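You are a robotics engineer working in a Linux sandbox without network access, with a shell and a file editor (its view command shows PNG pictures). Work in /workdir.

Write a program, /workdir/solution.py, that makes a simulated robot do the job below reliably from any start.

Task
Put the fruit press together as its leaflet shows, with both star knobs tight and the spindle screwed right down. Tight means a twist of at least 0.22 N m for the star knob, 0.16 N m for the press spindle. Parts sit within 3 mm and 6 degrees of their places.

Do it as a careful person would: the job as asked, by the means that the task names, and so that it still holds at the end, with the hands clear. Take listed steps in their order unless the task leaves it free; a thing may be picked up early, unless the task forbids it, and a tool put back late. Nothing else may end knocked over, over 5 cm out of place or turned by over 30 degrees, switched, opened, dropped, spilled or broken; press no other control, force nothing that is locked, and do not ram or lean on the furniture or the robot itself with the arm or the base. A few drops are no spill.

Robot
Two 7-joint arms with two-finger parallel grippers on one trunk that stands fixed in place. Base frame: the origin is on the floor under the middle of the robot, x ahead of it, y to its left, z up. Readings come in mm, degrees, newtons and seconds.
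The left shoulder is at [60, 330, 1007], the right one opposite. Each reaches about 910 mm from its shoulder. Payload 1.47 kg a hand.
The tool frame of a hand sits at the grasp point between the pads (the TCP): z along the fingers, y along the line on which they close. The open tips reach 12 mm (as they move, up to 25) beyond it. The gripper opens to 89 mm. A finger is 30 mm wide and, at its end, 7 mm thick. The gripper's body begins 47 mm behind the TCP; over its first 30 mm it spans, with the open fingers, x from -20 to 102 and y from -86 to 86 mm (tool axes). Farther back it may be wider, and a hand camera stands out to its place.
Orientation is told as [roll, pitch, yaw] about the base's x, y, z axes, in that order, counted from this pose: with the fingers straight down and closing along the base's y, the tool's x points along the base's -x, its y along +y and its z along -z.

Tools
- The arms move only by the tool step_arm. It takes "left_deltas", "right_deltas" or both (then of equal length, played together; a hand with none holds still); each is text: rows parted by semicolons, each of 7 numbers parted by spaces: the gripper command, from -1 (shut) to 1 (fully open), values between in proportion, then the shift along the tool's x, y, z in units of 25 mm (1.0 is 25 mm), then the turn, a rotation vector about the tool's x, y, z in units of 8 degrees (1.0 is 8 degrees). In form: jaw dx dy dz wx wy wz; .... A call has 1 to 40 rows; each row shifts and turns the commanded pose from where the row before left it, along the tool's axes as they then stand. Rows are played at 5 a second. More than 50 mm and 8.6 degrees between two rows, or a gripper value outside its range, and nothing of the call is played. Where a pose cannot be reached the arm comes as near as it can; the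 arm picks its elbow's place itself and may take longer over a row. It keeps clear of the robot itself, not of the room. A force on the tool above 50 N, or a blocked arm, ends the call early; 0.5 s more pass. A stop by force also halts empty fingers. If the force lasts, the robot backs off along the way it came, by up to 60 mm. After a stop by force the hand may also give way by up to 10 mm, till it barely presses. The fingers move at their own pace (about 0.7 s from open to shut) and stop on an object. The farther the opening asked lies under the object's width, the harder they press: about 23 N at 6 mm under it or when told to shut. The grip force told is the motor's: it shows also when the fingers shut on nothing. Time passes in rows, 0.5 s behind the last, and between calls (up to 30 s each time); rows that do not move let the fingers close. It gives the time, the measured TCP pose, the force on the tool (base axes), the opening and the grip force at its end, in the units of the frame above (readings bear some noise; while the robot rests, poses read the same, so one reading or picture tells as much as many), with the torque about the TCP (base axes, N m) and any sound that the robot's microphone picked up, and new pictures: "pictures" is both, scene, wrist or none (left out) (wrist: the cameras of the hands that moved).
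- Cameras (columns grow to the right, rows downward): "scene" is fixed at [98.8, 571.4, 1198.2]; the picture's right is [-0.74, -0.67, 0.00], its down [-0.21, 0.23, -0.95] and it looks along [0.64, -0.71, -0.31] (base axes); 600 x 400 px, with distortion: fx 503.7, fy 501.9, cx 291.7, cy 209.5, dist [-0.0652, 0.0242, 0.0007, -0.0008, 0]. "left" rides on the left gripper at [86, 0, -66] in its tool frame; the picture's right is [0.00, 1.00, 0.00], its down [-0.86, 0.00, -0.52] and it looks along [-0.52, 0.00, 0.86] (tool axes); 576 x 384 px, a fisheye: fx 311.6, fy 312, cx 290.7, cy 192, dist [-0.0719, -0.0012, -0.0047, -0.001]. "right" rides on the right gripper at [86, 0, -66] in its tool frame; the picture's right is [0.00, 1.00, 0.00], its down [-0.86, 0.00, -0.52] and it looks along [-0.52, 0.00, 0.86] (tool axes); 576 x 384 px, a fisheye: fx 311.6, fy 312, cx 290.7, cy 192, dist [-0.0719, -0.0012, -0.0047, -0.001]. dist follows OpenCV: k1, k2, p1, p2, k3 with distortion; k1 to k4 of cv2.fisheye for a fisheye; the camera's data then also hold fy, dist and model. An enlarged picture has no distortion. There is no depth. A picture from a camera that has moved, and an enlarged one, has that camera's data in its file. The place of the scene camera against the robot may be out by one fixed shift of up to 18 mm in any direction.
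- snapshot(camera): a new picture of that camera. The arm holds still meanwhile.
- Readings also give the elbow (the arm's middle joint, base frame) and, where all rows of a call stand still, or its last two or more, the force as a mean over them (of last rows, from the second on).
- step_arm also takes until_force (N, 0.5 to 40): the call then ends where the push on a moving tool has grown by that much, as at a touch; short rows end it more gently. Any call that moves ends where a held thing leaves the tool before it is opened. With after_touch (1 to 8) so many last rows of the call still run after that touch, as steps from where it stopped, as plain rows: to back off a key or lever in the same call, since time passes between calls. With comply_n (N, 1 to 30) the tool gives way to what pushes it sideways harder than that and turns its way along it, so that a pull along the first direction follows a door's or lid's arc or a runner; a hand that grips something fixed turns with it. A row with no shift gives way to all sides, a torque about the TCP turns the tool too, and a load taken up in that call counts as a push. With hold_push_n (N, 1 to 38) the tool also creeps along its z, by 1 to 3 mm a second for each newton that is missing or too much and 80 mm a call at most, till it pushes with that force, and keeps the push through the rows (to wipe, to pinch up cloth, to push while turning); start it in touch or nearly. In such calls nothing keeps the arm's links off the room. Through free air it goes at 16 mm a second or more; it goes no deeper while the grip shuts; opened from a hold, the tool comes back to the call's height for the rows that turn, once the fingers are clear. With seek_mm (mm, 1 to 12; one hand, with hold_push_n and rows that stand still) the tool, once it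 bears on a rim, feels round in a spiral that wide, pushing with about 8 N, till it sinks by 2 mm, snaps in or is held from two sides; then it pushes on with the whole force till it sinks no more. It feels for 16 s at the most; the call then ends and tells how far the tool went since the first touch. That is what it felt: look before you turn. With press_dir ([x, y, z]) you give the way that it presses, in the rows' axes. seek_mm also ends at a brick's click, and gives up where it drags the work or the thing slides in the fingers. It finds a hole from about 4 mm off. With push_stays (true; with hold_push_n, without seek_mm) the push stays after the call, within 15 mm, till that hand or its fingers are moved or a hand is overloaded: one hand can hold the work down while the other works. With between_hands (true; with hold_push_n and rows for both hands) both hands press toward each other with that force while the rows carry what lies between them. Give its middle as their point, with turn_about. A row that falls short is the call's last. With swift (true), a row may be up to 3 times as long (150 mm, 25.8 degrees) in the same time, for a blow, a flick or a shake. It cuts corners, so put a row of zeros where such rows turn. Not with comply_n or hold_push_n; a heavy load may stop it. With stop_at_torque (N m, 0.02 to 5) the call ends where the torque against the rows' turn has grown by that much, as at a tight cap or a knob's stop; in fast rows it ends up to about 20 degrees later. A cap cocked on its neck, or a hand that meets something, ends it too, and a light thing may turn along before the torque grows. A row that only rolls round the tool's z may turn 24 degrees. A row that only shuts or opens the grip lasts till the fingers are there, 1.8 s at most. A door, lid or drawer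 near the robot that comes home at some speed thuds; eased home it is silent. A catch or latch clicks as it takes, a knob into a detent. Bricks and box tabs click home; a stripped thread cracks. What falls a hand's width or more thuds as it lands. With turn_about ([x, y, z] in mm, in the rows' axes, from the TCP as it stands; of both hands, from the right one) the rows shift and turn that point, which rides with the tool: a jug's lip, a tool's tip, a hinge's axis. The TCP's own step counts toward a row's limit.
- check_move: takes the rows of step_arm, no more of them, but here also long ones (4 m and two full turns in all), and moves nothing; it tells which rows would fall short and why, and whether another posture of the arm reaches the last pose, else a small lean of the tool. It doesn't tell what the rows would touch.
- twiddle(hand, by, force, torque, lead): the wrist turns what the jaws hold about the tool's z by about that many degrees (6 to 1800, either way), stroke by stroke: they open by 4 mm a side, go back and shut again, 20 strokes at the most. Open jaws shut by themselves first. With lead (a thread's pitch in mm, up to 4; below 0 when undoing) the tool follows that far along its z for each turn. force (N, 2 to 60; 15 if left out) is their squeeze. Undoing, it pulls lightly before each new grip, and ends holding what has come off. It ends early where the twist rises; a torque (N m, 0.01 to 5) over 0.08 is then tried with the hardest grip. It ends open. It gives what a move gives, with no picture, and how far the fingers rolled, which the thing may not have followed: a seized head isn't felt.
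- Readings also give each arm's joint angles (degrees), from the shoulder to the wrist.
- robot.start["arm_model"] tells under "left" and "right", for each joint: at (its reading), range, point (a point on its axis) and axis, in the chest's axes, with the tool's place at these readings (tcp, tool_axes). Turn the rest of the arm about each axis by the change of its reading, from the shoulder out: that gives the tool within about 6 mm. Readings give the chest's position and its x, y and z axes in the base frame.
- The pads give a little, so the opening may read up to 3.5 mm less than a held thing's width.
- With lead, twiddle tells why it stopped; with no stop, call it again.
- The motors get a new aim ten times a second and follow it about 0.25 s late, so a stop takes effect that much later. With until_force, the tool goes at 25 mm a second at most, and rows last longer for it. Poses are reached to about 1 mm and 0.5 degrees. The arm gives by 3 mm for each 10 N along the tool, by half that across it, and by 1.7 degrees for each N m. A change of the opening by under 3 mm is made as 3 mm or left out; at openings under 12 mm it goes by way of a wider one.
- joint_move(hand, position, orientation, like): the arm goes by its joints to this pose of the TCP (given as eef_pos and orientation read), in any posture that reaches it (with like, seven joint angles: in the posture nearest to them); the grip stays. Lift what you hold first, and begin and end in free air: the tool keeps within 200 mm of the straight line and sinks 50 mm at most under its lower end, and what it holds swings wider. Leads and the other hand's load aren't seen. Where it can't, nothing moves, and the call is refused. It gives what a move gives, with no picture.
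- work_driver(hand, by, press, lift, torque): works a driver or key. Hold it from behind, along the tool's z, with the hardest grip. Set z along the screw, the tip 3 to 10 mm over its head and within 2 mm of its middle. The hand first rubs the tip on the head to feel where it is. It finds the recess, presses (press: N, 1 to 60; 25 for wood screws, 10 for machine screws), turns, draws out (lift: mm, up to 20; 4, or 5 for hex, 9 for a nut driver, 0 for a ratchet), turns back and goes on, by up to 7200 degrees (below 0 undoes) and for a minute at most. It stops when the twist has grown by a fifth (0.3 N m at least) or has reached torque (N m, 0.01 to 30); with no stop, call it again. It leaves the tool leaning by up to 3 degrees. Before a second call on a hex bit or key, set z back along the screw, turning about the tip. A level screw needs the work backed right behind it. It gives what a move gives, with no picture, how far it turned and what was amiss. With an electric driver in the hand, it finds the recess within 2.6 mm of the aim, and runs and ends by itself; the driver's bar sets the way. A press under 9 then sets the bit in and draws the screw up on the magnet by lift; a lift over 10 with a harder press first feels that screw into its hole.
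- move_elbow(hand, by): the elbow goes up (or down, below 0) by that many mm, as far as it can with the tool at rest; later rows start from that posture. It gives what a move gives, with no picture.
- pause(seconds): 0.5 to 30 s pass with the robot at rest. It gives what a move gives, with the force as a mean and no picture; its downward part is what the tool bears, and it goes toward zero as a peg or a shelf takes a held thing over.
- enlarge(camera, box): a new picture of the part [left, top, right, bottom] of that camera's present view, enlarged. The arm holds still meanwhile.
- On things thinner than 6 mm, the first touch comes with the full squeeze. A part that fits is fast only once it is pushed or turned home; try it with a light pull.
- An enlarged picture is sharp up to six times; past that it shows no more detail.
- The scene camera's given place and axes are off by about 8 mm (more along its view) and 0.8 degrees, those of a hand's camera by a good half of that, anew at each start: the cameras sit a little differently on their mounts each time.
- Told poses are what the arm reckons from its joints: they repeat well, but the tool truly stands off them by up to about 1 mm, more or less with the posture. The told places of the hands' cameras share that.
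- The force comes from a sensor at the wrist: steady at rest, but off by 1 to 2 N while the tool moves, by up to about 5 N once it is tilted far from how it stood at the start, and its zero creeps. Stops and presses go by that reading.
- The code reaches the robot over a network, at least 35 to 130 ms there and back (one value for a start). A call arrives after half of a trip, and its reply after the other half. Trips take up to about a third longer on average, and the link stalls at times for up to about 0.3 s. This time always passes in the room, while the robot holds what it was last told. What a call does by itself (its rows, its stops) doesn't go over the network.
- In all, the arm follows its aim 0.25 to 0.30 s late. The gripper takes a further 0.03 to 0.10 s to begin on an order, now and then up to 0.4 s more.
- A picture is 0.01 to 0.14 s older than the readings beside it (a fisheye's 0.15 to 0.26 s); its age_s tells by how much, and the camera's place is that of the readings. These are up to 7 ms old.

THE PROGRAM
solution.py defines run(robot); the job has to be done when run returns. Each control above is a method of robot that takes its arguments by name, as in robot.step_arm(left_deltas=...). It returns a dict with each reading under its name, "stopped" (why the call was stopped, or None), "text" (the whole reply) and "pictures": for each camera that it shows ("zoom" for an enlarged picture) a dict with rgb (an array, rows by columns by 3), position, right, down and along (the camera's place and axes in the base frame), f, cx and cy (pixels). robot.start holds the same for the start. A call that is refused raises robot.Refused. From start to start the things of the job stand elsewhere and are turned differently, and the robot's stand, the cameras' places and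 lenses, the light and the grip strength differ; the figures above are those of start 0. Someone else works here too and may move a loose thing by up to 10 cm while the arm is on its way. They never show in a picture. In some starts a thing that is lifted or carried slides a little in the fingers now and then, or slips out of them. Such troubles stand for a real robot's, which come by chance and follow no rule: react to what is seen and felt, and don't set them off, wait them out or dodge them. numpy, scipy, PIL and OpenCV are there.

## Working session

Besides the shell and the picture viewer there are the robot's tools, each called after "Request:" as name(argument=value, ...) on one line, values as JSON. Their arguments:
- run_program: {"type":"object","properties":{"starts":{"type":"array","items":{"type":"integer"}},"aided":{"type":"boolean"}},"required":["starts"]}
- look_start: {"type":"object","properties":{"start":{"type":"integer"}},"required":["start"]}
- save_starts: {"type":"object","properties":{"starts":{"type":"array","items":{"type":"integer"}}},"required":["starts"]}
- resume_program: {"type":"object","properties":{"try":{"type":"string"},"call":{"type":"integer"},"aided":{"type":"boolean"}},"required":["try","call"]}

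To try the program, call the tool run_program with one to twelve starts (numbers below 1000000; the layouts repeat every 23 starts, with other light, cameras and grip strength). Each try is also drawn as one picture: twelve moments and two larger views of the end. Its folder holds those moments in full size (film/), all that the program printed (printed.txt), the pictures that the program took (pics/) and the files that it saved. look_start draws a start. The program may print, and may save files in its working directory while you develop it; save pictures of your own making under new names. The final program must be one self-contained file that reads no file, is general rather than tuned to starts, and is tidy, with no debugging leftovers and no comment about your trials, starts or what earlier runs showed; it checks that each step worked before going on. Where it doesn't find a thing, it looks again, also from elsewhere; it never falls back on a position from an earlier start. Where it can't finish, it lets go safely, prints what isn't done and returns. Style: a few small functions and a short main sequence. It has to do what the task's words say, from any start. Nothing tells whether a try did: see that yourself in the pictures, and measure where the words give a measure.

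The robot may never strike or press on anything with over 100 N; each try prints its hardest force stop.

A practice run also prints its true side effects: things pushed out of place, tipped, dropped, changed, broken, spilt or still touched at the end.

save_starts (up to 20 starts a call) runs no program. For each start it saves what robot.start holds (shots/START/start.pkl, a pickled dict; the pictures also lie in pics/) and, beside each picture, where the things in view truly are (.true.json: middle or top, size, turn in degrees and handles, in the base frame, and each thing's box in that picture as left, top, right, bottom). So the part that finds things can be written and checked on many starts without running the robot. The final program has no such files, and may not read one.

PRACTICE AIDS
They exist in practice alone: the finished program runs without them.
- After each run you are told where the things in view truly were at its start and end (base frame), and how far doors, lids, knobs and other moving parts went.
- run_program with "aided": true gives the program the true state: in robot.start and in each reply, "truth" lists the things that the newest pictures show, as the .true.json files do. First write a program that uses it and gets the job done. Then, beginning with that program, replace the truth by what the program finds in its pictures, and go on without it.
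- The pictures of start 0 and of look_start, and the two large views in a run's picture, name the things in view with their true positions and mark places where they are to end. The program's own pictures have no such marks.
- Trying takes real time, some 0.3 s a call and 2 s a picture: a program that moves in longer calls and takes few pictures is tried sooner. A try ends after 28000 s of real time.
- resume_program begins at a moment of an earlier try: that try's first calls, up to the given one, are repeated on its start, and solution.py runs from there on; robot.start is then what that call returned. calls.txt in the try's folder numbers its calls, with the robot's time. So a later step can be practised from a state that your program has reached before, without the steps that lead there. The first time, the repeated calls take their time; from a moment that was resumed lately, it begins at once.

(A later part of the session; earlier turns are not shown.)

Request:
run_program(starts=[0,3,4,5,1,2,6,7,8,9,13,10], aided=true)

```text
start 0: the program ran to its end; ended at 772 s after 372 calls; force stops 0; side effects: none; picture: runs/016_start0/film.png
truly, at the start (base frame, mm): basket stave middle [634.0, 200.0, 796.0], turned -90.0 degrees; basket stave middle [634.0, 162.0, 796.0], turned -90.0 degrees; basket stave middle [634.0, 124.0, 796.0], turned -90.0 degrees; basket stave middle [634.0, 86.0, 796.0], turned -90.0 degrees; basket stave middle [634.0, 48.0, 796.0], turned -90.0 degrees; basket stave middle [634.0, 10.0, 796.0], turned -90.0 degrees; basket stave middle [706.0, 200.0, 796.0], turned -90.0 degrees; basket stave middle [706.0, 162.0, 796.0], turned -90.0 degrees; basket stave middle [706.0, 124.0, 796.0], turned -90.0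 degrees; basket stave middle [706.0, 86.0, 796.0], turned -90.0 degrees; basket stave middle [706.0, 48.0, 796.0], turned -90.0 degrees; basket stave middle [706.0, 10.0, 796.0], turned -90.0 degrees; basket hoop middle [765.0, -576.0, 749.0], turned 96.0 degrees; pressing plate middle [857.0, 110.0, 782.0], turned -90.0 degrees; press crossbeam middle [540.0, -156.0, 754.0], turned 87.0 degrees; spacer sleeve middle [614.0, -167.0, 770.0], turned 116.0 degrees
truly, at the end (base frame, mm): basket stave middle [634.0, 200.0, 796.0], turned -90.0 degrees; basket stave middle [634.0, 162.0, 796.0], turned -90.0 degrees; basket stave middle [634.0, 124.0, 796.0], turned -90.0 degrees; basket stave middle [634.0, 86.0, 796.0], turned -90.0 degrees; basket stave middle [634.0, 48.0, 796.0], turned -90.0 degrees; basket stave middle [634.0, 10.0, 796.0], turned -90.0 degrees; basket stave middle [706.0, 200.0, 796.0], turned -90.0 degrees; basket stave middle [706.0, 162.0, 796.0], turned -90.0 degrees; basket stave middle [706.0, 124.0, 796.0], turned -90.0 degrees; basket stave middle [706.0, 86.0, 796.0], turned -90.0 degrees; basket stave middle [706.0, 48.0, 796.0], turned -90.0 degrees; basket stave middle [706.0, 10.0, 796.0], turned -90.0 degrees; basket hoop middle [765.0, -576.0, 749.0], turned 96.0 degrees; pressing plate middle [727.0, -201.0, 828.0], turned -58.0 degrees; press crossbeam middle [725.0, -200.0, 914.0], turned 90.0 degrees; spacer sleeve middle [724.0, -318.0, 870.0], turned 115.0 degrees
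Trying again, as the left arm fell short

start 3: the program ran to its end; ended at 88 s after 48 calls; force stops 0; side effects: none; picture: runs/016_start3/film.png
truly, at the start (base frame, mm): basket stave middle [634.0, 250.0, 796.0], turned -90.0 degrees; basket stave middle [634.0, 212.0, 796.0], turned -90.0 degrees; basket stave middle [634.0, 174.0, 796.0], turned -90.0 degrees; basket stave middle [634.0, 136.0, 796.0], turned -90.0 degrees; basket stave middle [634.0, 98.0, 796.0], turned -90.0 degrees; basket stave middle [634.0, 60.0, 796.0], turned -90.0 degrees; basket stave middle [706.0, 250.0, 796.0], turned -90.0 degrees; basket stave middle [706.0, 212.0, 796.0], turned -90.0 degrees; basket stave middle [706.0, 174.0, 796.0], turned -90.0 degrees; basket stave middle [706.0, 136.0, 796.0], turned -90.0 degrees; basket stave middle [706.0, 98.0, 796.0], turned -90.0 degrees; basket stave middle [706.0, 60.0, 796.0], turned -90.0 degrees; basket hoop middle [807.0, -453.0, 749.0], turned -77.0 degrees; pressing plate middle [823.0, 153.0, 782.0], turned 9.0 degrees; press crossbeam middle [549.0, -123.0, 754.0], turned -69.0 degrees; spacer sleeve middle [528.0, 58.0, 770.0], turned 164.0 degrees
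truly, at the end (base frame, mm): basket stave middle [634.0, 250.0, 796.0], turned -90.0 degrees; basket stave middle [634.0, 212.0, 796.0], turned -90.0 degrees; basket stave middle [634.0, 174.0, 796.0], turned -90.0 degrees; basket stave middle [634.0, 136.0, 796.0], turned -90.0 degrees; basket stave middle [634.0, 98.0, 796.0], turned -90.0 degrees; basket stave middle [634.0, 60.0, 796.0], turned -90.0 degrees; basket stave middle [706.0, 250.0, 796.0], turned -90.0 degrees; basket stave middle [706.0, 212.0, 796.0], turned -90.0 degrees; basket stave middle [706.0, 174.0, 796.0], turned -90.0 degrees; basket stave middle [706.0, 136.0, 796.0], turned -90.0 degrees; basket stave middle [706.0, 98.0, 796.0], turned -90.0 degrees; basket stave middle [706.0, 60.0, 796.0], turned -90.0 degrees; basket hoop middle [807.0, -453.0, 749.0], turned -77.0 degrees; pressing plate middle [893.0, 218.0, 783.0], turned 10.0 degrees; press crossbeam middle [549.0, -123.0, 754.0], turned -69.0 degrees; spacer sleeve middle [528.0, 58.0, 770.0], turned 164.0 degrees
Trying again, as the pressing plate is not where it was
FAIL AttributeError("'NoneType' object has no attribute 'normal'")

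start 4: the program ran to its end; ended at 813 s after 470 calls; force stops 0; side effects: none; picture: runs/016_start4/film.png
truly, at the start (base frame, mm): basket stave middle [634.0, 350.0, 796.0], turned -90.0 degrees; basket stave middle [634.0, 312.0, 796.0], turned -90.0 degrees; basket stave middle [634.0, 274.0, 796.0], turned -90.0 degrees; basket stave middle [634.0, 236.0, 796.0], turned -90.0 degrees; basket stave middle [634.0, 198.0, 796.0], turned -90.0 degrees; basket stave middle [634.0, 160.0, 796.0], turned -90.0 degrees; basket stave middle [706.0, 350.0, 796.0], turned -90.0 degrees; basket stave middle [706.0, 312.0, 796.0], turned -90.0 degrees; basket stave middle [706.0, 274.0, 796.0], turned -90.0 degrees; basket stave middle [706.0, 236.0, 796.0], turned -90.0 degrees; basket stave middle [706.0, 198.0, 796.0], turned -90.0 degrees; basket stave middle [706.0, 160.0, 796.0], turned -90.0 degrees; basket hoop middle [759.0, -332.0, 749.0], turned 90.0 degrees; pressing plate middle [942.0, 233.0, 782.0], turned 14.0 degrees; press crossbeam middle [569.0, 16.0, 754.0], turned -94.0 degrees; spacer sleeve middle [839.0, 155.0, 770.0], turned 68.0 degrees
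truly, at the end (base frame, mm): basket stave middle [634.0, 350.0, 796.0], turned -90.0 degrees; basket stave middle [634.0, 312.0, 796.0], turned -90.0 degrees; basket stave middle [634.0, 274.0, 796.0], turned -90.0 degrees; basket stave middle [634.0, 236.0, 796.0], turned -90.0 degrees; basket stave middle [634.0, 198.0, 796.0], turned -90.0 degrees; basket stave middle [634.0, 160.0, 796.0], turned -90.0 degrees; basket stave middle [706.0, 350.0, 796.0], turned -90.0 degrees; basket stave middle [706.0, 312.0, 796.0], turned -90.0 degrees; basket stave middle [706.0, 274.0, 796.0], turned -90.0 degrees; basket stave middle [706.0, 236.0, 796.0], turned -90.0 degrees; basket stave middle [706.0, 198.0, 796.0], turned -90.0 degrees; basket stave middle [706.0, 160.0, 796.0], turned -90.0 degrees; basket hoop middle [759.0, -332.0, 749.0], turned 90.0 degrees; pressing plate middle [942.0, 233.0, 782.0], turned 14.0 degrees; press crossbeam middle [726.0, -50.0, 914.0], turned -90.0 degrees; spacer sleeve middle [724.0, -168.0, 870.0], turned 79.0 degrees
STEP FAILED pressing plate a pressing plate could not be brought to its place

start 5: the program ran to its end; ended at 800 s after 398 calls; force stops 0; side effects: none; picture: runs/016_start5/film.png
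truly, at the start (base frame, mm): basket stave middle [634.0, 200.0, 796.0], turned -90.0 degrees; basket stave middle [634.0, 162.0, 796.0], turned -90.0 degrees; basket stave middle [634.0, 124.0, 796.0], turned -90.0 degrees; basket stave middle [634.0, 86.0, 796.0], turned -90.0 degrees; basket stave middle [634.0, 48.0, 796.0], turned -90.0 degrees; basket stave middle [634.0, 10.0, 796.0], turned -90.0 degrees; basket stave middle [706.0, 200.0, 796.0], turned -90.0 degrees; basket stave middle [706.0, 162.0, 796.0], turned -90.0 degrees; basket stave middle [706.0, 124.0, 796.0], turned -90.0 degrees; basket stave middle [706.0, 86.0, 796.0], turned -90.0 degrees; basket stave middle [706.0, 48.0, 796.0], turned -90.0 degrees; basket stave middle [706.0, 10.0, 796.0], turned -90.0 degrees; basket hoop middle [814.0, -456.0, 749.0], turned 159.0 degrees; pressing plate middle [559.0, 158.0, 782.0], turned 1.0 degrees; press crossbeam middle [562.0, -266.0, 754.0], turned -90.0 degrees; spacer sleeve middle [769.0, -1.0, 770.0], turned 56.0 degrees
truly, at the end (base frame, mm): basket stave middle [634.0, 200.0, 796.0], turned -90.0 degrees; basket stave middle [634.0, 162.0, 796.0], turned -90.0 degrees; basket stave middle [634.0, 124.0, 796.0], turned -90.0 degrees; basket stave middle [634.0, 86.0, 796.0], turned -90.0 degrees; basket stave middle [634.0, 48.0, 796.0], turned -90.0 degrees; basket stave middle [634.0, 10.0, 796.0], turned -90.0 degrees; basket stave middle [706.0, 200.0, 796.0], turned -90.0 degrees; basket stave middle [706.0, 162.0, 796.0], turned -90.0 degrees; basket stave middle [706.0, 124.0, 796.0], turned -90.0 degrees; basket stave middle [706.0, 86.0, 796.0], turned -90.0 degrees; basket stave middle [706.0, 48.0, 796.0], turned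 -90.0 degrees; basket stave middle [706.0, 10.0, 796.0], turned -90.0 degrees; basket hoop middle [814.0, -456.0, 749.0], turned 159.0 degrees; pressing plate middle [726.0, -199.0, 828.0], turned -39.0 degrees; press crossbeam middle [725.0, -199.0, 914.0], turned -90.0 degrees; spacer sleeve middle [725.0, -317.0, 870.0], turned 61.0 degrees
Trying again, as the star knob is not where it was

start 1: the program ran to its end; ended at 961 s after 481 calls; force stops 0; side effects: none; picture: runs/016_start1/film.png
truly, at the start (base frame, mm): basket stave middle [634.0, 300.0, 796.0], turned -90.0 degrees; basket stave middle [634.0, 262.0, 796.0], turned -90.0 degrees; basket stave middle [634.0, 224.0, 796.0], turned -90.0 degrees; basket stave middle [634.0, 186.0, 796.0], turned -90.0 degrees; basket stave middle [634.0, 148.0, 796.0], turned -90.0 degrees; basket stave middle [634.0, 110.0, 796.0], turned -90.0 degrees; basket stave middle [706.0, 300.0, 796.0], turned -90.0 degrees; basket stave middle [706.0, 262.0, 796.0], turned -90.0 degrees; basket stave middle [706.0, 224.0, 796.0], turned -90.0 degrees; basket stave middle [706.0, 186.0, 796.0], turned -90.0 degrees; basket stave middle [706.0, 148.0, 796.0], turned -90.0 degrees; basket stave middle [706.0, 110.0, 796.0], turned -90.0 degrees; basket hoop middle [804.0, -349.0, 749.0], turned 16.0 degrees; pressing plate middle [908.0, 213.0, 782.0], turned -119.0 degrees; press crossbeam middle [562.0, -51.0, 754.0], turned -95.0 degrees; spacer sleeve middle [598.0, 395.0, 770.0], turned 135.0 degrees
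truly, at the end (base frame, mm): basket stave middle [634.0, 300.0, 796.0], turned -90.0 degrees; basket stave middle [634.0, 262.0, 796.0], turned -90.0 degrees; basket stave middle [777.0, -130.0, 817.0], turned -120.0 degrees; basket stave middle [601.0, 102.0, 745.0], turned -171.0 degrees; basket stave middle [757.0, -155.0, 817.0], turned 30.0 degrees; basket stave middle [785.0, -100.0, 817.0], turned -90.0 degrees; basket stave middle [604.0, -27.0, 745.0], turned 3.0 degrees; basket stave middle [853.0, 546.0, 752.0], turned 87.0 degrees; basket stave middle [706.0, 224.0, 796.0], turned -90.0 degrees; basket stave middle [706.0, 186.0, 796.0], turned -90.0 degrees; basket stave middle [754.0, -48.0, 817.0], turned 150.0 degrees; basket stave middle [857.0, -74.0, 745.0], turned 20.0 degrees; basket hoop middle [716.0, -258.0, 770.0], turned 55.0 degrees; pressing plate middle [621.0, 537.0, 782.0], turned -121.0 degrees; press crossbeam middle [724.0, -101.0, 914.0], turned -90.0 degrees; spacer sleeve middle [725.0, 18.0, 870.0], turned 43.0 degrees
Trying again, as the stave slipped out of the fingers
Trying again, as the stave slipped out of the fingers
Trying again, as the stave slipped out of the fingers
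Trying again, as the stave slipped out of the fingers
Trying again, as the stave slipped out of the fingers
Trying again, as the left arm fell short
Trying again, as the left arm fell short
Trying again, as the left arm fell short
Trying again, as the left arm fell short
Trying again, as the left arm fell short
Trying again, as the left arm fell short
Trying again, as the left arm fell short
STEP FAILED staves a stave could not be brought to its place
Trying again, as the hoop slipped out of the fingers
STEP FAILED hoop a hoop could not be brought to its place
Trying again, as the left arm fell short
Trying again, as the left arm fell short
Trying again, as the left arm fell short
Trying again, as the left arm fell short
Trying again, as the left arm fell short
Trying again, as the left arm fell short
Trying again, as the left arm fell short
Trying again, as the left arm fell short
STEP FAILED pressing plate a pressing plate could not be brought to its place
Trying again, as the sleeve is not where it was
Trying again, as the pressing plate is not where it was
Trying again, as the star knob was missed
Trying again, as the right arm fell short
Trying again, as the right arm fell short
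Trying again, as the right arm fell short
Trying again, as the right arm fell short
Trying again, as the right arm fell short
Trying again, as the right arm fell short
Trying again, as the right arm fell short
STEP FAILED star knobs a star knob could not be brought to its place
Trying again, as the right arm fell short
Trying again, as no place to put the spindle down
Trying again, as no place to put the spindle down
Trying again, as no place to put the spindle down
Trying again, as no place to put the spindle down
Trying again, as no place to put the spindle down
Trying again, as no place to put the spindle down
Trying again, as no place to put the spindle down
STEP FAILED spindle a spindle could not be brought to its place
FAIL Trouble('the right arm fell short')

start 2: the program ran to its end; ended at 1178 s after 644 calls; force stops 0; side effects: press stave on the floor; picture: runs/016_start2/film.png
truly, at the start (base frame, mm): basket stave middle [634.0, 300.0, 796.0], turned -90.0 degrees; basket stave middle [634.0, 262.0, 796.0], turned -90.0 degrees; basket stave middle [634.0, 224.0, 796.0], turned -90.0 degrees; basket stave middle [634.0, 186.0, 796.0], turned -90.0 degrees; basket stave middle [634.0, 148.0, 796.0], turned -90.0 degrees; basket stave middle [634.0, 110.0, 796.0], turned -90.0 degrees; basket stave middle [706.0, 300.0, 796.0], turned -90.0 degrees; basket stave middle [706.0, 262.0, 796.0], turned -90.0 degrees; basket stave middle [706.0, 224.0, 796.0], turned -90.0 degrees; basket stave middle [706.0, 186.0, 796.0], turned -90.0 degrees; basket stave middle [706.0, 148.0, 796.0], turned -90.0 degrees; basket stave middle [706.0, 110.0, 796.0], turned -90.0 degrees; basket hoop middle [786.0, -358.0, 749.0], turned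 160.0 degrees; pressing plate middle [884.0, 251.0, 782.0], turned -135.0 degrees; press crossbeam middle [545.0, -54.0, 754.0], turned -98.0 degrees; spacer sleeve middle [523.0, 122.0, 770.0], turned 20.0 degrees
truly, at the end (base frame, mm): basket stave middle [695.0, -152.0, 817.0], turned -30.0 degrees; basket stave middle [638.0, 142.0, 765.0], turned -76.0 degrees; basket stave middle [755.0, -48.0, 817.0], turned -30.0 degrees; basket stave middle [580.0, 212.0, 745.0], turned -28.0 degrees; basket stave middle [695.0, 7.0, 812.0], turned -117.0 degrees; basket stave middle [785.0, -101.0, 817.0], turned -90.0 degrees; basket stave middle [777.0, -131.0, 817.0], turned -120.0 degrees; basket stave middle [795.0, 192.0, 745.0], turned -72.0 degrees; basket stave middle [725.0, -161.0, 817.0], turned 0.0 degrees; basket stave middle [642.0, -35.0, 767.0], turned -51.0 degrees; basket stave middle [755.0, -153.0, 817.0], turned -150.0 degrees; basket stave middle [-205.0, -521.0, 5.0], turned -52.0 degrees; basket hoop middle [725.0, -101.0, 862.0], turned -93.0 degrees; pressing plate middle [727.0, -102.0, 828.0], turned -154.0 degrees; press crossbeam middle [725.0, -101.0, 914.0], turned -90.0 degrees; spacer sleeve middle [724.0, 17.0, 870.0], turned 68.0 degrees
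Trying again, as the stave slipped out of the fingers
Trying again, as the stave slipped out of the fingers
Trying again, as the stave slipped out of the fingers
Trying again, as the stave slipped out of the fingers
Trying again, as the stave slipped out of the fingers
Trying again, as the stave slipped out of the fingers
STEP FAILED staves a stave could not be brought to its place
Trying again, as the hoop was missed
Trying again, as the hoop slipped out of the fingers
Trying again, as the pressing plate slipped out of the fingers
STEP FAILED spindle the right arm fell short
FAIL Trouble('the right arm fell short')

start 6: the program did not end by itself; ended at 25 s after 19 calls; force stops 0; side effects: none; picture: runs/016_start6/film.png
truly, at the start (base frame, mm): basket stave middle [634.0, 300.0, 796.0], turned -90.0 degrees; basket stave middle [634.0, 262.0, 796.0], turned -90.0 degrees; basket stave middle [634.0, 224.0, 796.0], turned -90.0 degrees; basket stave middle [634.0, 186.0, 796.0], turned -90.0 degrees; basket stave middle [634.0, 148.0, 796.0], turned -90.0 degrees; basket stave middle [634.0, 110.0, 796.0], turned -90.0 degrees; basket stave middle [706.0, 300.0, 796.0], turned -90.0 degrees; basket stave middle [706.0, 262.0, 796.0], turned -90.0 degrees; basket stave middle [706.0, 224.0, 796.0], turned -90.0 degrees; basket stave middle [706.0, 186.0, 796.0], turned -90.0 degrees; basket stave middle [706.0, 148.0, 796.0], turned -90.0 degrees; basket stave middle [706.0, 110.0, 796.0], turned -90.0 degrees; basket hoop middle [826.0, -373.0, 749.0], turned 92.0 degrees; pressing plate middle [841.0, 192.0, 782.0], turned 172.0 degrees; press crossbeam middle [580.0, -88.0, 754.0], turned -89.0 degrees; spacer sleeve middle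 [504.0, -33.0, 770.0], turned 27.0 degrees
truly, at the end (base frame, mm): basket stave middle [634.0, 300.0, 796.0], turned -90.0 degrees; basket stave middle [634.0, 262.0, 796.0], turned -90.0 degrees; basket stave middle [634.0, 224.0, 796.0], turned -90.0 degrees; basket stave middle [634.0, 186.0, 796.0], turned -90.0 degrees; basket stave middle [634.0, 148.0, 796.0], turned -90.0 degrees; basket stave middle [634.0, 110.0, 796.0], turned -90.0 degrees; basket stave middle [706.0, 300.0, 796.0], turned -90.0 degrees; basket stave middle [706.0, 262.0, 796.0], turned -90.0 degrees; basket stave middle [706.0, 224.0, 796.0], turned -90.0 degrees; basket stave middle [706.0, 186.0, 796.0], turned -90.0 degrees; basket stave middle [706.0, 148.0, 796.0], turned -90.0 degrees; basket stave middle [706.0, 110.0, 796.0], turned -90.0 degrees; basket hoop middle [826.0, -373.0, 749.0], turned 92.0 degrees; pressing plate middle [841.0, 192.0, 782.0], turned 172.0 degrees; press crossbeam middle [580.0, -88.0, 754.0], turned -89.0 degrees; spacer sleeve middle [504.0, -33.0, 770.0], turned 27.0 degrees

start 7: the program ran to its end; ended at 1376 s after 650 calls; force stops 0; side effects: press stave on the floor; picture: runs/016_start7/film.png
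truly, at the start (base frame, mm): basket stave middle [634.0, 250.0, 796.0], turned -90.0 degrees; basket stave middle [634.0, 212.0, 796.0], turned -90.0 degrees; basket stave middle [634.0, 174.0, 796.0], turned -90.0 degrees; basket stave middle [634.0, 136.0, 796.0], turned -90.0 degrees; basket stave middle [634.0, 98.0, 796.0], turned -90.0 degrees; basket stave middle [634.0, 60.0, 796.0], turned -90.0 degrees; basket stave middle [706.0, 250.0, 796.0], turned -90.0 degrees; basket stave middle [706.0, 212.0, 796.0], turned -90.0 degrees; basket stave middle [706.0, 174.0, 796.0], turned -90.0 degrees; basket stave middle [706.0, 136.0, 796.0], turned -90.0 degrees; basket stave middle [706.0, 98.0, 796.0], turned -90.0 degrees; basket stave middle [706.0, 60.0, 796.0], turned -90.0 degrees; basket hoop middle [798.0, -435.0, 749.0], turned 159.0 degrees; pressing plate middle [907.0, 159.0, 782.0], turned -75.0 degrees; press crossbeam middle [540.0, -145.0, 754.0], turned 99.0 degrees; spacer sleeve middle [552.0, 87.0, 770.0], turned -52.0 degrees
truly, at the end (base frame, mm): basket stave middle [704.0, -176.0, 788.0], turned 176.0 degrees; basket stave middle [777.0, -180.0, 817.0], turned -120.0 degrees; basket stave middle [593.0, -230.0, 745.0], turned 12.0 degrees; basket stave middle [757.0, -103.0, 818.0], turned 150.0 degrees; basket stave middle [815.0, -229.0, 767.0], turned 110.0 degrees; basket stave middle [755.0, -202.0, 817.0], turned 30.0 degrees; basket stave middle [706.0, 250.0, 796.0], turned -90.0 degrees; basket stave middle [706.0, 212.0, 796.0], turned -90.0 degrees; basket stave middle [706.0, 174.0, 796.0], turned -90.0 degrees; basket stave middle [787.0, 199.0, 5.0], turned 74.0 degrees; basket stave middle [577.0, 100.0,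 745.0], turned 175.0 degrees; basket stave middle [785.0, -150.0, 817.0], turned -88.0 degrees; basket hoop middle [722.0, -151.0, 838.0], turned 85.0 degrees; pressing plate middle [907.0, 159.0, 782.0], turned -75.0 degrees; press crossbeam middle [725.0, -150.0, 914.0], turned 90.0 degrees; spacer sleeve middle [725.0, -33.0, 870.0], turned -144.0 degrees
Trying again, as the stave slipped out of the fingers
Trying again, as the stave slipped out of the fingers
Trying again, as the stave was missed
Trying again, as the stave slipped out of the fingers
Trying again, as the left arm fell short
Trying again, as the left arm fell short
Trying again, as the left arm fell short
Trying again, as the stave slipped out of the fingers
Trying again, as the stave slipped out of the fingers
Trying again, as the stave does not go in
Trying again, as the stave does not go in
Trying again, as the stave does not go in
Trying again, as the stave is not where it was
Trying again, as the left arm fell short
Trying again, as the left arm fell short
Trying again, as the left arm fell short
STEP FAILED staves a stave could not be brought to its place
Trying again, as the left arm fell short
Trying again, as the left arm fell short
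Trying again, as the left arm fell short
Trying again, as the hoop slipped out of the fingers
Trying again, as the hoop is not where it was
STEP FAILED hoop a hoop could not be brought to its place
Trying again, as the left arm fell short
Trying again, as the stave is not where it was
Trying again, as the left arm fell short
Trying again, as the left arm fell short
Trying again, as the left arm fell short
Trying again, as the left arm fell short
Trying again, as the left arm fell short
Trying again, as the left arm fell short
STEP FAILED pressing plate a pressing plate could not be brought to its place
Trying again, as the left arm fell short
Trying again, as the left arm fell short
Trying again, as the left arm fell short
Trying again, as the left arm fell short
Trying again, as the left arm fell short
Trying again, as the left arm fell short
FAIL RuntimeError('time')

start 8: the program ran to its end; ended at 487 s after 284 calls; force stops 0; side effects: none; picture: runs/016_start8/film.png
truly, at the start (base frame, mm): basket stave middle [634.0, 350.0, 796.0], turned -90.0 degrees; basket stave middle [634.0, 312.0, 796.0], turned -90.0 degrees; basket stave middle [634.0, 274.0, 796.0], turned -90.0 degrees; basket stave middle [634.0, 236.0, 796.0], turned -90.0 degrees; basket stave middle [634.0, 198.0, 796.0], turned -90.0 degrees; basket stave middle [634.0, 160.0, 796.0], turned -90.0 degrees; basket stave middle [706.0, 350.0, 796.0], turned -90.0 degrees; basket stave middle [706.0, 312.0, 796.0], turned -90.0 degrees; basket stave middle [706.0, 274.0, 796.0], turned -90.0 degrees; basket stave middle [706.0, 236.0, 796.0], turned -90.0 degrees; basket stave middle [706.0, 198.0, 796.0], turned -90.0 degrees; basket stave middle [706.0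, 160.0, 796.0], turned -90.0 degrees; basket hoop middle [782.0, -359.0, 749.0], turned 4.0 degrees; pressing plate middle [837.0, 311.0, 782.0], turned -149.0 degrees; press crossbeam middle [565.0, -26.0, 754.0], turned -93.0 degrees; spacer sleeve middle [506.0, -88.0, 770.0], turned 67.0 degrees
truly, at the end (base frame, mm): basket stave middle [634.0, 350.0, 796.0], turned -90.0 degrees; basket stave middle [634.0, 312.0, 796.0], turned -90.0 degrees; basket stave middle [634.0, 274.0, 796.0], turned -90.0 degrees; basket stave middle [634.0, 236.0, 796.0], turned -90.0 degrees; basket stave middle [634.0, 198.0, 796.0], turned -90.0 degrees; basket stave middle [634.0, 160.0, 796.0], turned -90.0 degrees; basket stave middle [706.0, 350.0, 796.0], turned -90.0 degrees; basket stave middle [706.0, 312.0, 796.0], turned -90.0 degrees; basket stave middle [706.0, 274.0, 796.0], turned -90.0 degrees; basket stave middle [706.0, 236.0, 796.0], turned -90.0 degrees; basket stave middle [706.0, 198.0, 796.0], turned -90.0 degrees; basket stave middle [706.0, 160.0, 796.0], turned -90.0 degrees; basket hoop middle [782.0, -359.0, 749.0], turned 4.0 degrees; pressing plate middle [722.0, -51.0, 828.0], turned 144.0 degrees; press crossbeam middle [937.0, -56.0, 754.0], turned -98.0 degrees; spacer sleeve middle [725.0, -169.0, 870.0], turned 112.0 degrees
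Trying again, as the pressing plate slipped out of the fingers
Trying again, as the sleeve slipped out of the fingers
STEP FAILED sleeves a sleeve could not be brought to its place
Trying again, as the crossbeam slipped out of the fingers
STEP FAILED crossbeam a crossbeam could not be brought to its place
Trying again, as the star knob slipped out of the fingers
STEP FAILED star knobs a star knob could not be brought to its place
FAIL IndexError('list index out of range')

start 9: the program ran to its end; ended at 88 s after 48 calls; force stops 0; side effects: none; picture: runs/016_start9/film.png
truly, at the start (base frame, mm): basket stave middle [634.0, 350.0, 796.0], turned -90.0 degrees; basket stave middle [634.0, 312.0, 796.0], turned -90.0 degrees; basket stave middle [634.0, 274.0, 796.0], turned -90.0 degrees; basket stave middle [634.0, 236.0, 796.0], turned -90.0 degrees; basket stave middle [634.0, 198.0, 796.0], turned -90.0 degrees; basket stave middle [634.0, 160.0, 796.0], turned -90.0 degrees; basket stave middle [706.0, 350.0, 796.0], turned -90.0 degrees; basket stave middle [706.0, 312.0, 796.0], turned -90.0 degrees; basket stave middle [706.0, 274.0, 796.0], turned -90.0 degrees; basket stave middle [706.0, 236.0, 796.0], turned -90.0 degrees; basket stave middle [706.0, 198.0, 796.0], turned -90.0 degrees; basket stave middle [706.0, 160.0, 796.0], turned -90.0 degrees; basket hoop middle [785.0, -322.0, 749.0], turned 180.0 degrees; pressing plate middle [905.0, 213.0, 782.0], turned 15.0 degrees; press crossbeam middle [569.0, -104.0, 754.0], turned 99.0 degrees; spacer sleeve middle [537.0, 412.0, 770.0], turned 108.0 degrees
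truly, at the end (base frame, mm): basket stave middle [634.0, 350.0, 796.0], turned -90.0 degrees; basket stave middle [634.0, 312.0, 796.0], turned -90.0 degrees; basket stave middle [634.0, 274.0, 796.0], turned -90.0 degrees; basket stave middle [634.0, 236.0, 796.0], turned -90.0 degrees; basket stave middle [634.0, 198.0, 796.0], turned -90.0 degrees; basket stave middle [634.0, 160.0, 796.0], turned -90.0 degrees; basket stave middle [706.0, 350.0, 796.0], turned -90.0 degrees; basket stave middle [706.0, 312.0, 796.0], turned -90.0 degrees; basket stave middle [706.0, 274.0, 796.0], turned -90.0 degrees; basket stave middle [706.0, 236.0, 796.0], turned -90.0 degrees; basket stave middle [706.0, 198.0, 796.0], turned -90.0 degrees; basket stave middle [706.0, 160.0, 796.0], turned -90.0 degrees; basket hoop middle [785.0, -322.0, 749.0], turned 180.0 degrees; pressing plate middle [865.0, 267.0, 783.0], turned 15.0 degrees; press crossbeam middle [569.0, -104.0, 754.0], turned 99.0 degrees; spacer sleeve middle [537.0, 412.0, 770.0], turned 108.0 degrees
Trying again, as the pressing plate is not where it was
FAIL AttributeError("'NoneType' object has no attribute 'normal'")

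start 13: the program ran to its end; ended at 480 s after 272 calls; force stops 0; side effects: press beam on the floor; press knob is still touched; picture: runs/016_start13/film.png
truly, at the start (base frame, mm): basket stave middle [634.0, 350.0, 796.0], turned -90.0 degrees; basket stave middle [634.0, 312.0, 796.0], turned -90.0 degrees; basket stave middle [634.0, 274.0, 796.0], turned -90.0 degrees; basket stave middle [634.0, 236.0, 796.0], turned -90.0 degrees; basket stave middle [634.0, 198.0, 796.0], turned -90.0 degrees; basket stave middle [634.0, 160.0, 796.0], turned -90.0 degrees; basket stave middle [706.0, 350.0, 796.0], turned -90.0 degrees; basket stave middle [706.0, 312.0, 796.0], turned -90.0 degrees; basket stave middle [706.0, 274.0, 796.0], turned -90.0 degrees; basket stave middle [706.0, 236.0, 796.0], turned -90.0 degrees; basket stave middle [706.0, 198.0, 796.0], turned -90.0 degrees; basket stave middle [706.0, 160.0, 796.0], turned -90.0 degrees; basket hoop middle [801.0, -376.0, 749.0], turned -8.0 degrees; pressing plate middle [897.0, 260.0, 782.0], turned -172.0 degrees; press crossbeam middle [559.0, 25.0, 754.0], turned -82.0 degrees; spacer sleeve middle [769.0, 377.0, 770.0], turned 151.0 degrees
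truly, at the end (base frame, mm): basket stave middle [634.0, 350.0, 796.0], turned -90.0 degrees; basket stave middle [634.0, 312.0, 796.0], turned -90.0 degrees; basket stave middle [634.0, 274.0, 796.0], turned -90.0 degrees; basket stave middle [634.0, 236.0, 796.0], turned -90.0 degrees; basket stave middle [634.0, 198.0, 796.0], turned -90.0 degrees; basket stave middle [634.0, 160.0, 796.0], turned -90.0 degrees; basket stave middle [706.0, 350.0, 796.0], turned -90.0 degrees; basket stave middle [706.0, 312.0, 796.0], turned -90.0 degrees; basket stave middle [706.0, 274.0, 796.0], turned -90.0 degrees; basket stave middle [706.0, 236.0, 796.0], turned -90.0 degrees; basket stave middle [706.0, 198.0, 796.0], turned -90.0 degrees; basket stave middle [706.0, 160.0, 796.0], turned -90.0 degrees; basket hoop middle [801.0, -376.0, 749.0], turned -8.0 degrees; pressing plate middle [723.0, -51.0, 828.0], turned 176.0 degrees; press crossbeam middle [187.0, -194.0, 14.0], turned -125.0 degrees; spacer sleeve middle [725.0, -169.0, 870.0], turned 152.0 degrees
Trying again, as the pressing plate slipped out of the fingers
Trying again, as the sleeve slipped out of the fingers
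STEP FAILED sleeves a sleeve could not be brought to its place
Trying again, as the crossbeam slipped out of the fingers
STEP FAILED crossbeam a crossbeam could not be brought to its place
Trying again, as the star knob slipped out of the fingers
STEP FAILED star knobs a star knob could not be brought to its place
FAIL IndexError('list index out of range')

start 10: the program ran to its end; ended at 612 s after 333 calls; force stops 0; side effects: press beam on the floor; press sleeve was dropped, not set down; press plate was dropped, not set down; press sleeve was dropped, not set down; press beam was dropped, not set down; picture: runs/016_start10/film.png
truly, at the start (base frame, mm): basket stave middle [634.0, 400.0, 796.0], turned -90.0 degrees; basket stave middle [634.0, 362.0, 796.0], turned -90.0 degrees; basket stave middle [634.0, 324.0, 796.0], turned -90.0 degrees; basket stave middle [634.0, 286.0, 796.0], turned -90.0 degrees; basket stave middle [634.0, 248.0, 796.0], turned -90.0 degrees; basket stave middle [634.0, 210.0, 796.0], turned -90.0 degrees; basket stave middle [706.0, 400.0, 796.0], turned -90.0 degrees; basket stave middle [706.0, 362.0, 796.0], turned -90.0 degrees; basket stave middle [706.0, 324.0, 796.0], turned -90.0 degrees; basket stave middle [706.0, 286.0, 796.0], turned -90.0 degrees; basket stave middle [706.0, 248.0, 796.0], turned -90.0 degrees; basket stave middle [706.0, 210.0, 796.0], turned -90.0 degrees; basket hoop middle [909.0, -349.0, 749.0], turned 62.0 degrees; pressing plate middle [882.0, 362.0, 782.0], turned -61.0 degrees; press crossbeam middle [556.0, -21.0, 754.0], turned 89.0 degrees; spacer sleeve middle [557.0, 311.0, 770.0], turned -84.0 degrees
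truly, at the end (base frame, mm): basket stave middle [634.0, 400.0, 796.0], turned -90.0 degrees; basket stave middle [634.0, 362.0, 796.0], turned -90.0 degrees; basket stave middle [634.0, 324.0, 796.0], turned -90.0 degrees; basket stave middle [634.0, 286.0, 796.0], turned -90.0 degrees; basket stave middle [634.0, 248.0, 796.0], turned -90.0 degrees; basket stave middle [634.0, 210.0, 796.0], turned -90.0 degrees; basket stave middle [706.0, 400.0, 796.0], turned -90.0 degrees; basket stave middle [706.0, 362.0, 796.0], turned -90.0 degrees; basket stave middle [706.0, 324.0, 796.0], turned -90.0 degrees; basket stave middle [706.0, 286.0, 796.0], turned -90.0 degrees; basket stave middle [706.0, 248.0, 796.0], turned -90.0 degrees; basket stave middle [706.0, 210.0, 796.0], turned -90.0 degrees; basket hoop middle [909.0, -349.0, 749.0], turned 62.0 degrees; pressing plate middle [988.0, 258.0, 773.0], turned 0.0 degrees; press crossbeam middle [157.0, 232.0, 18.0], turned 171.0 degrees; spacer sleeve middle [194.0, -70.0, 56.0], turned -112.0 degrees
Trying again, as the pressing plate slipped out of the fingers
Trying again, as the pressing plate slipped out of the fingers
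STEP FAILED pressing plate a pressing plate could not be brought to its place
Trying again, as the sleeve slipped out of the fingers
Trying again, as the sleeve slipped out of the fingers
STEP FAILED sleeves a sleeve could not be brought to its place
Trying again, as the crossbeam slipped out of the fingers
STEP FAILED crossbeam a crossbeam could not be brought to its place
FAIL IndexError('list index out of range')
```

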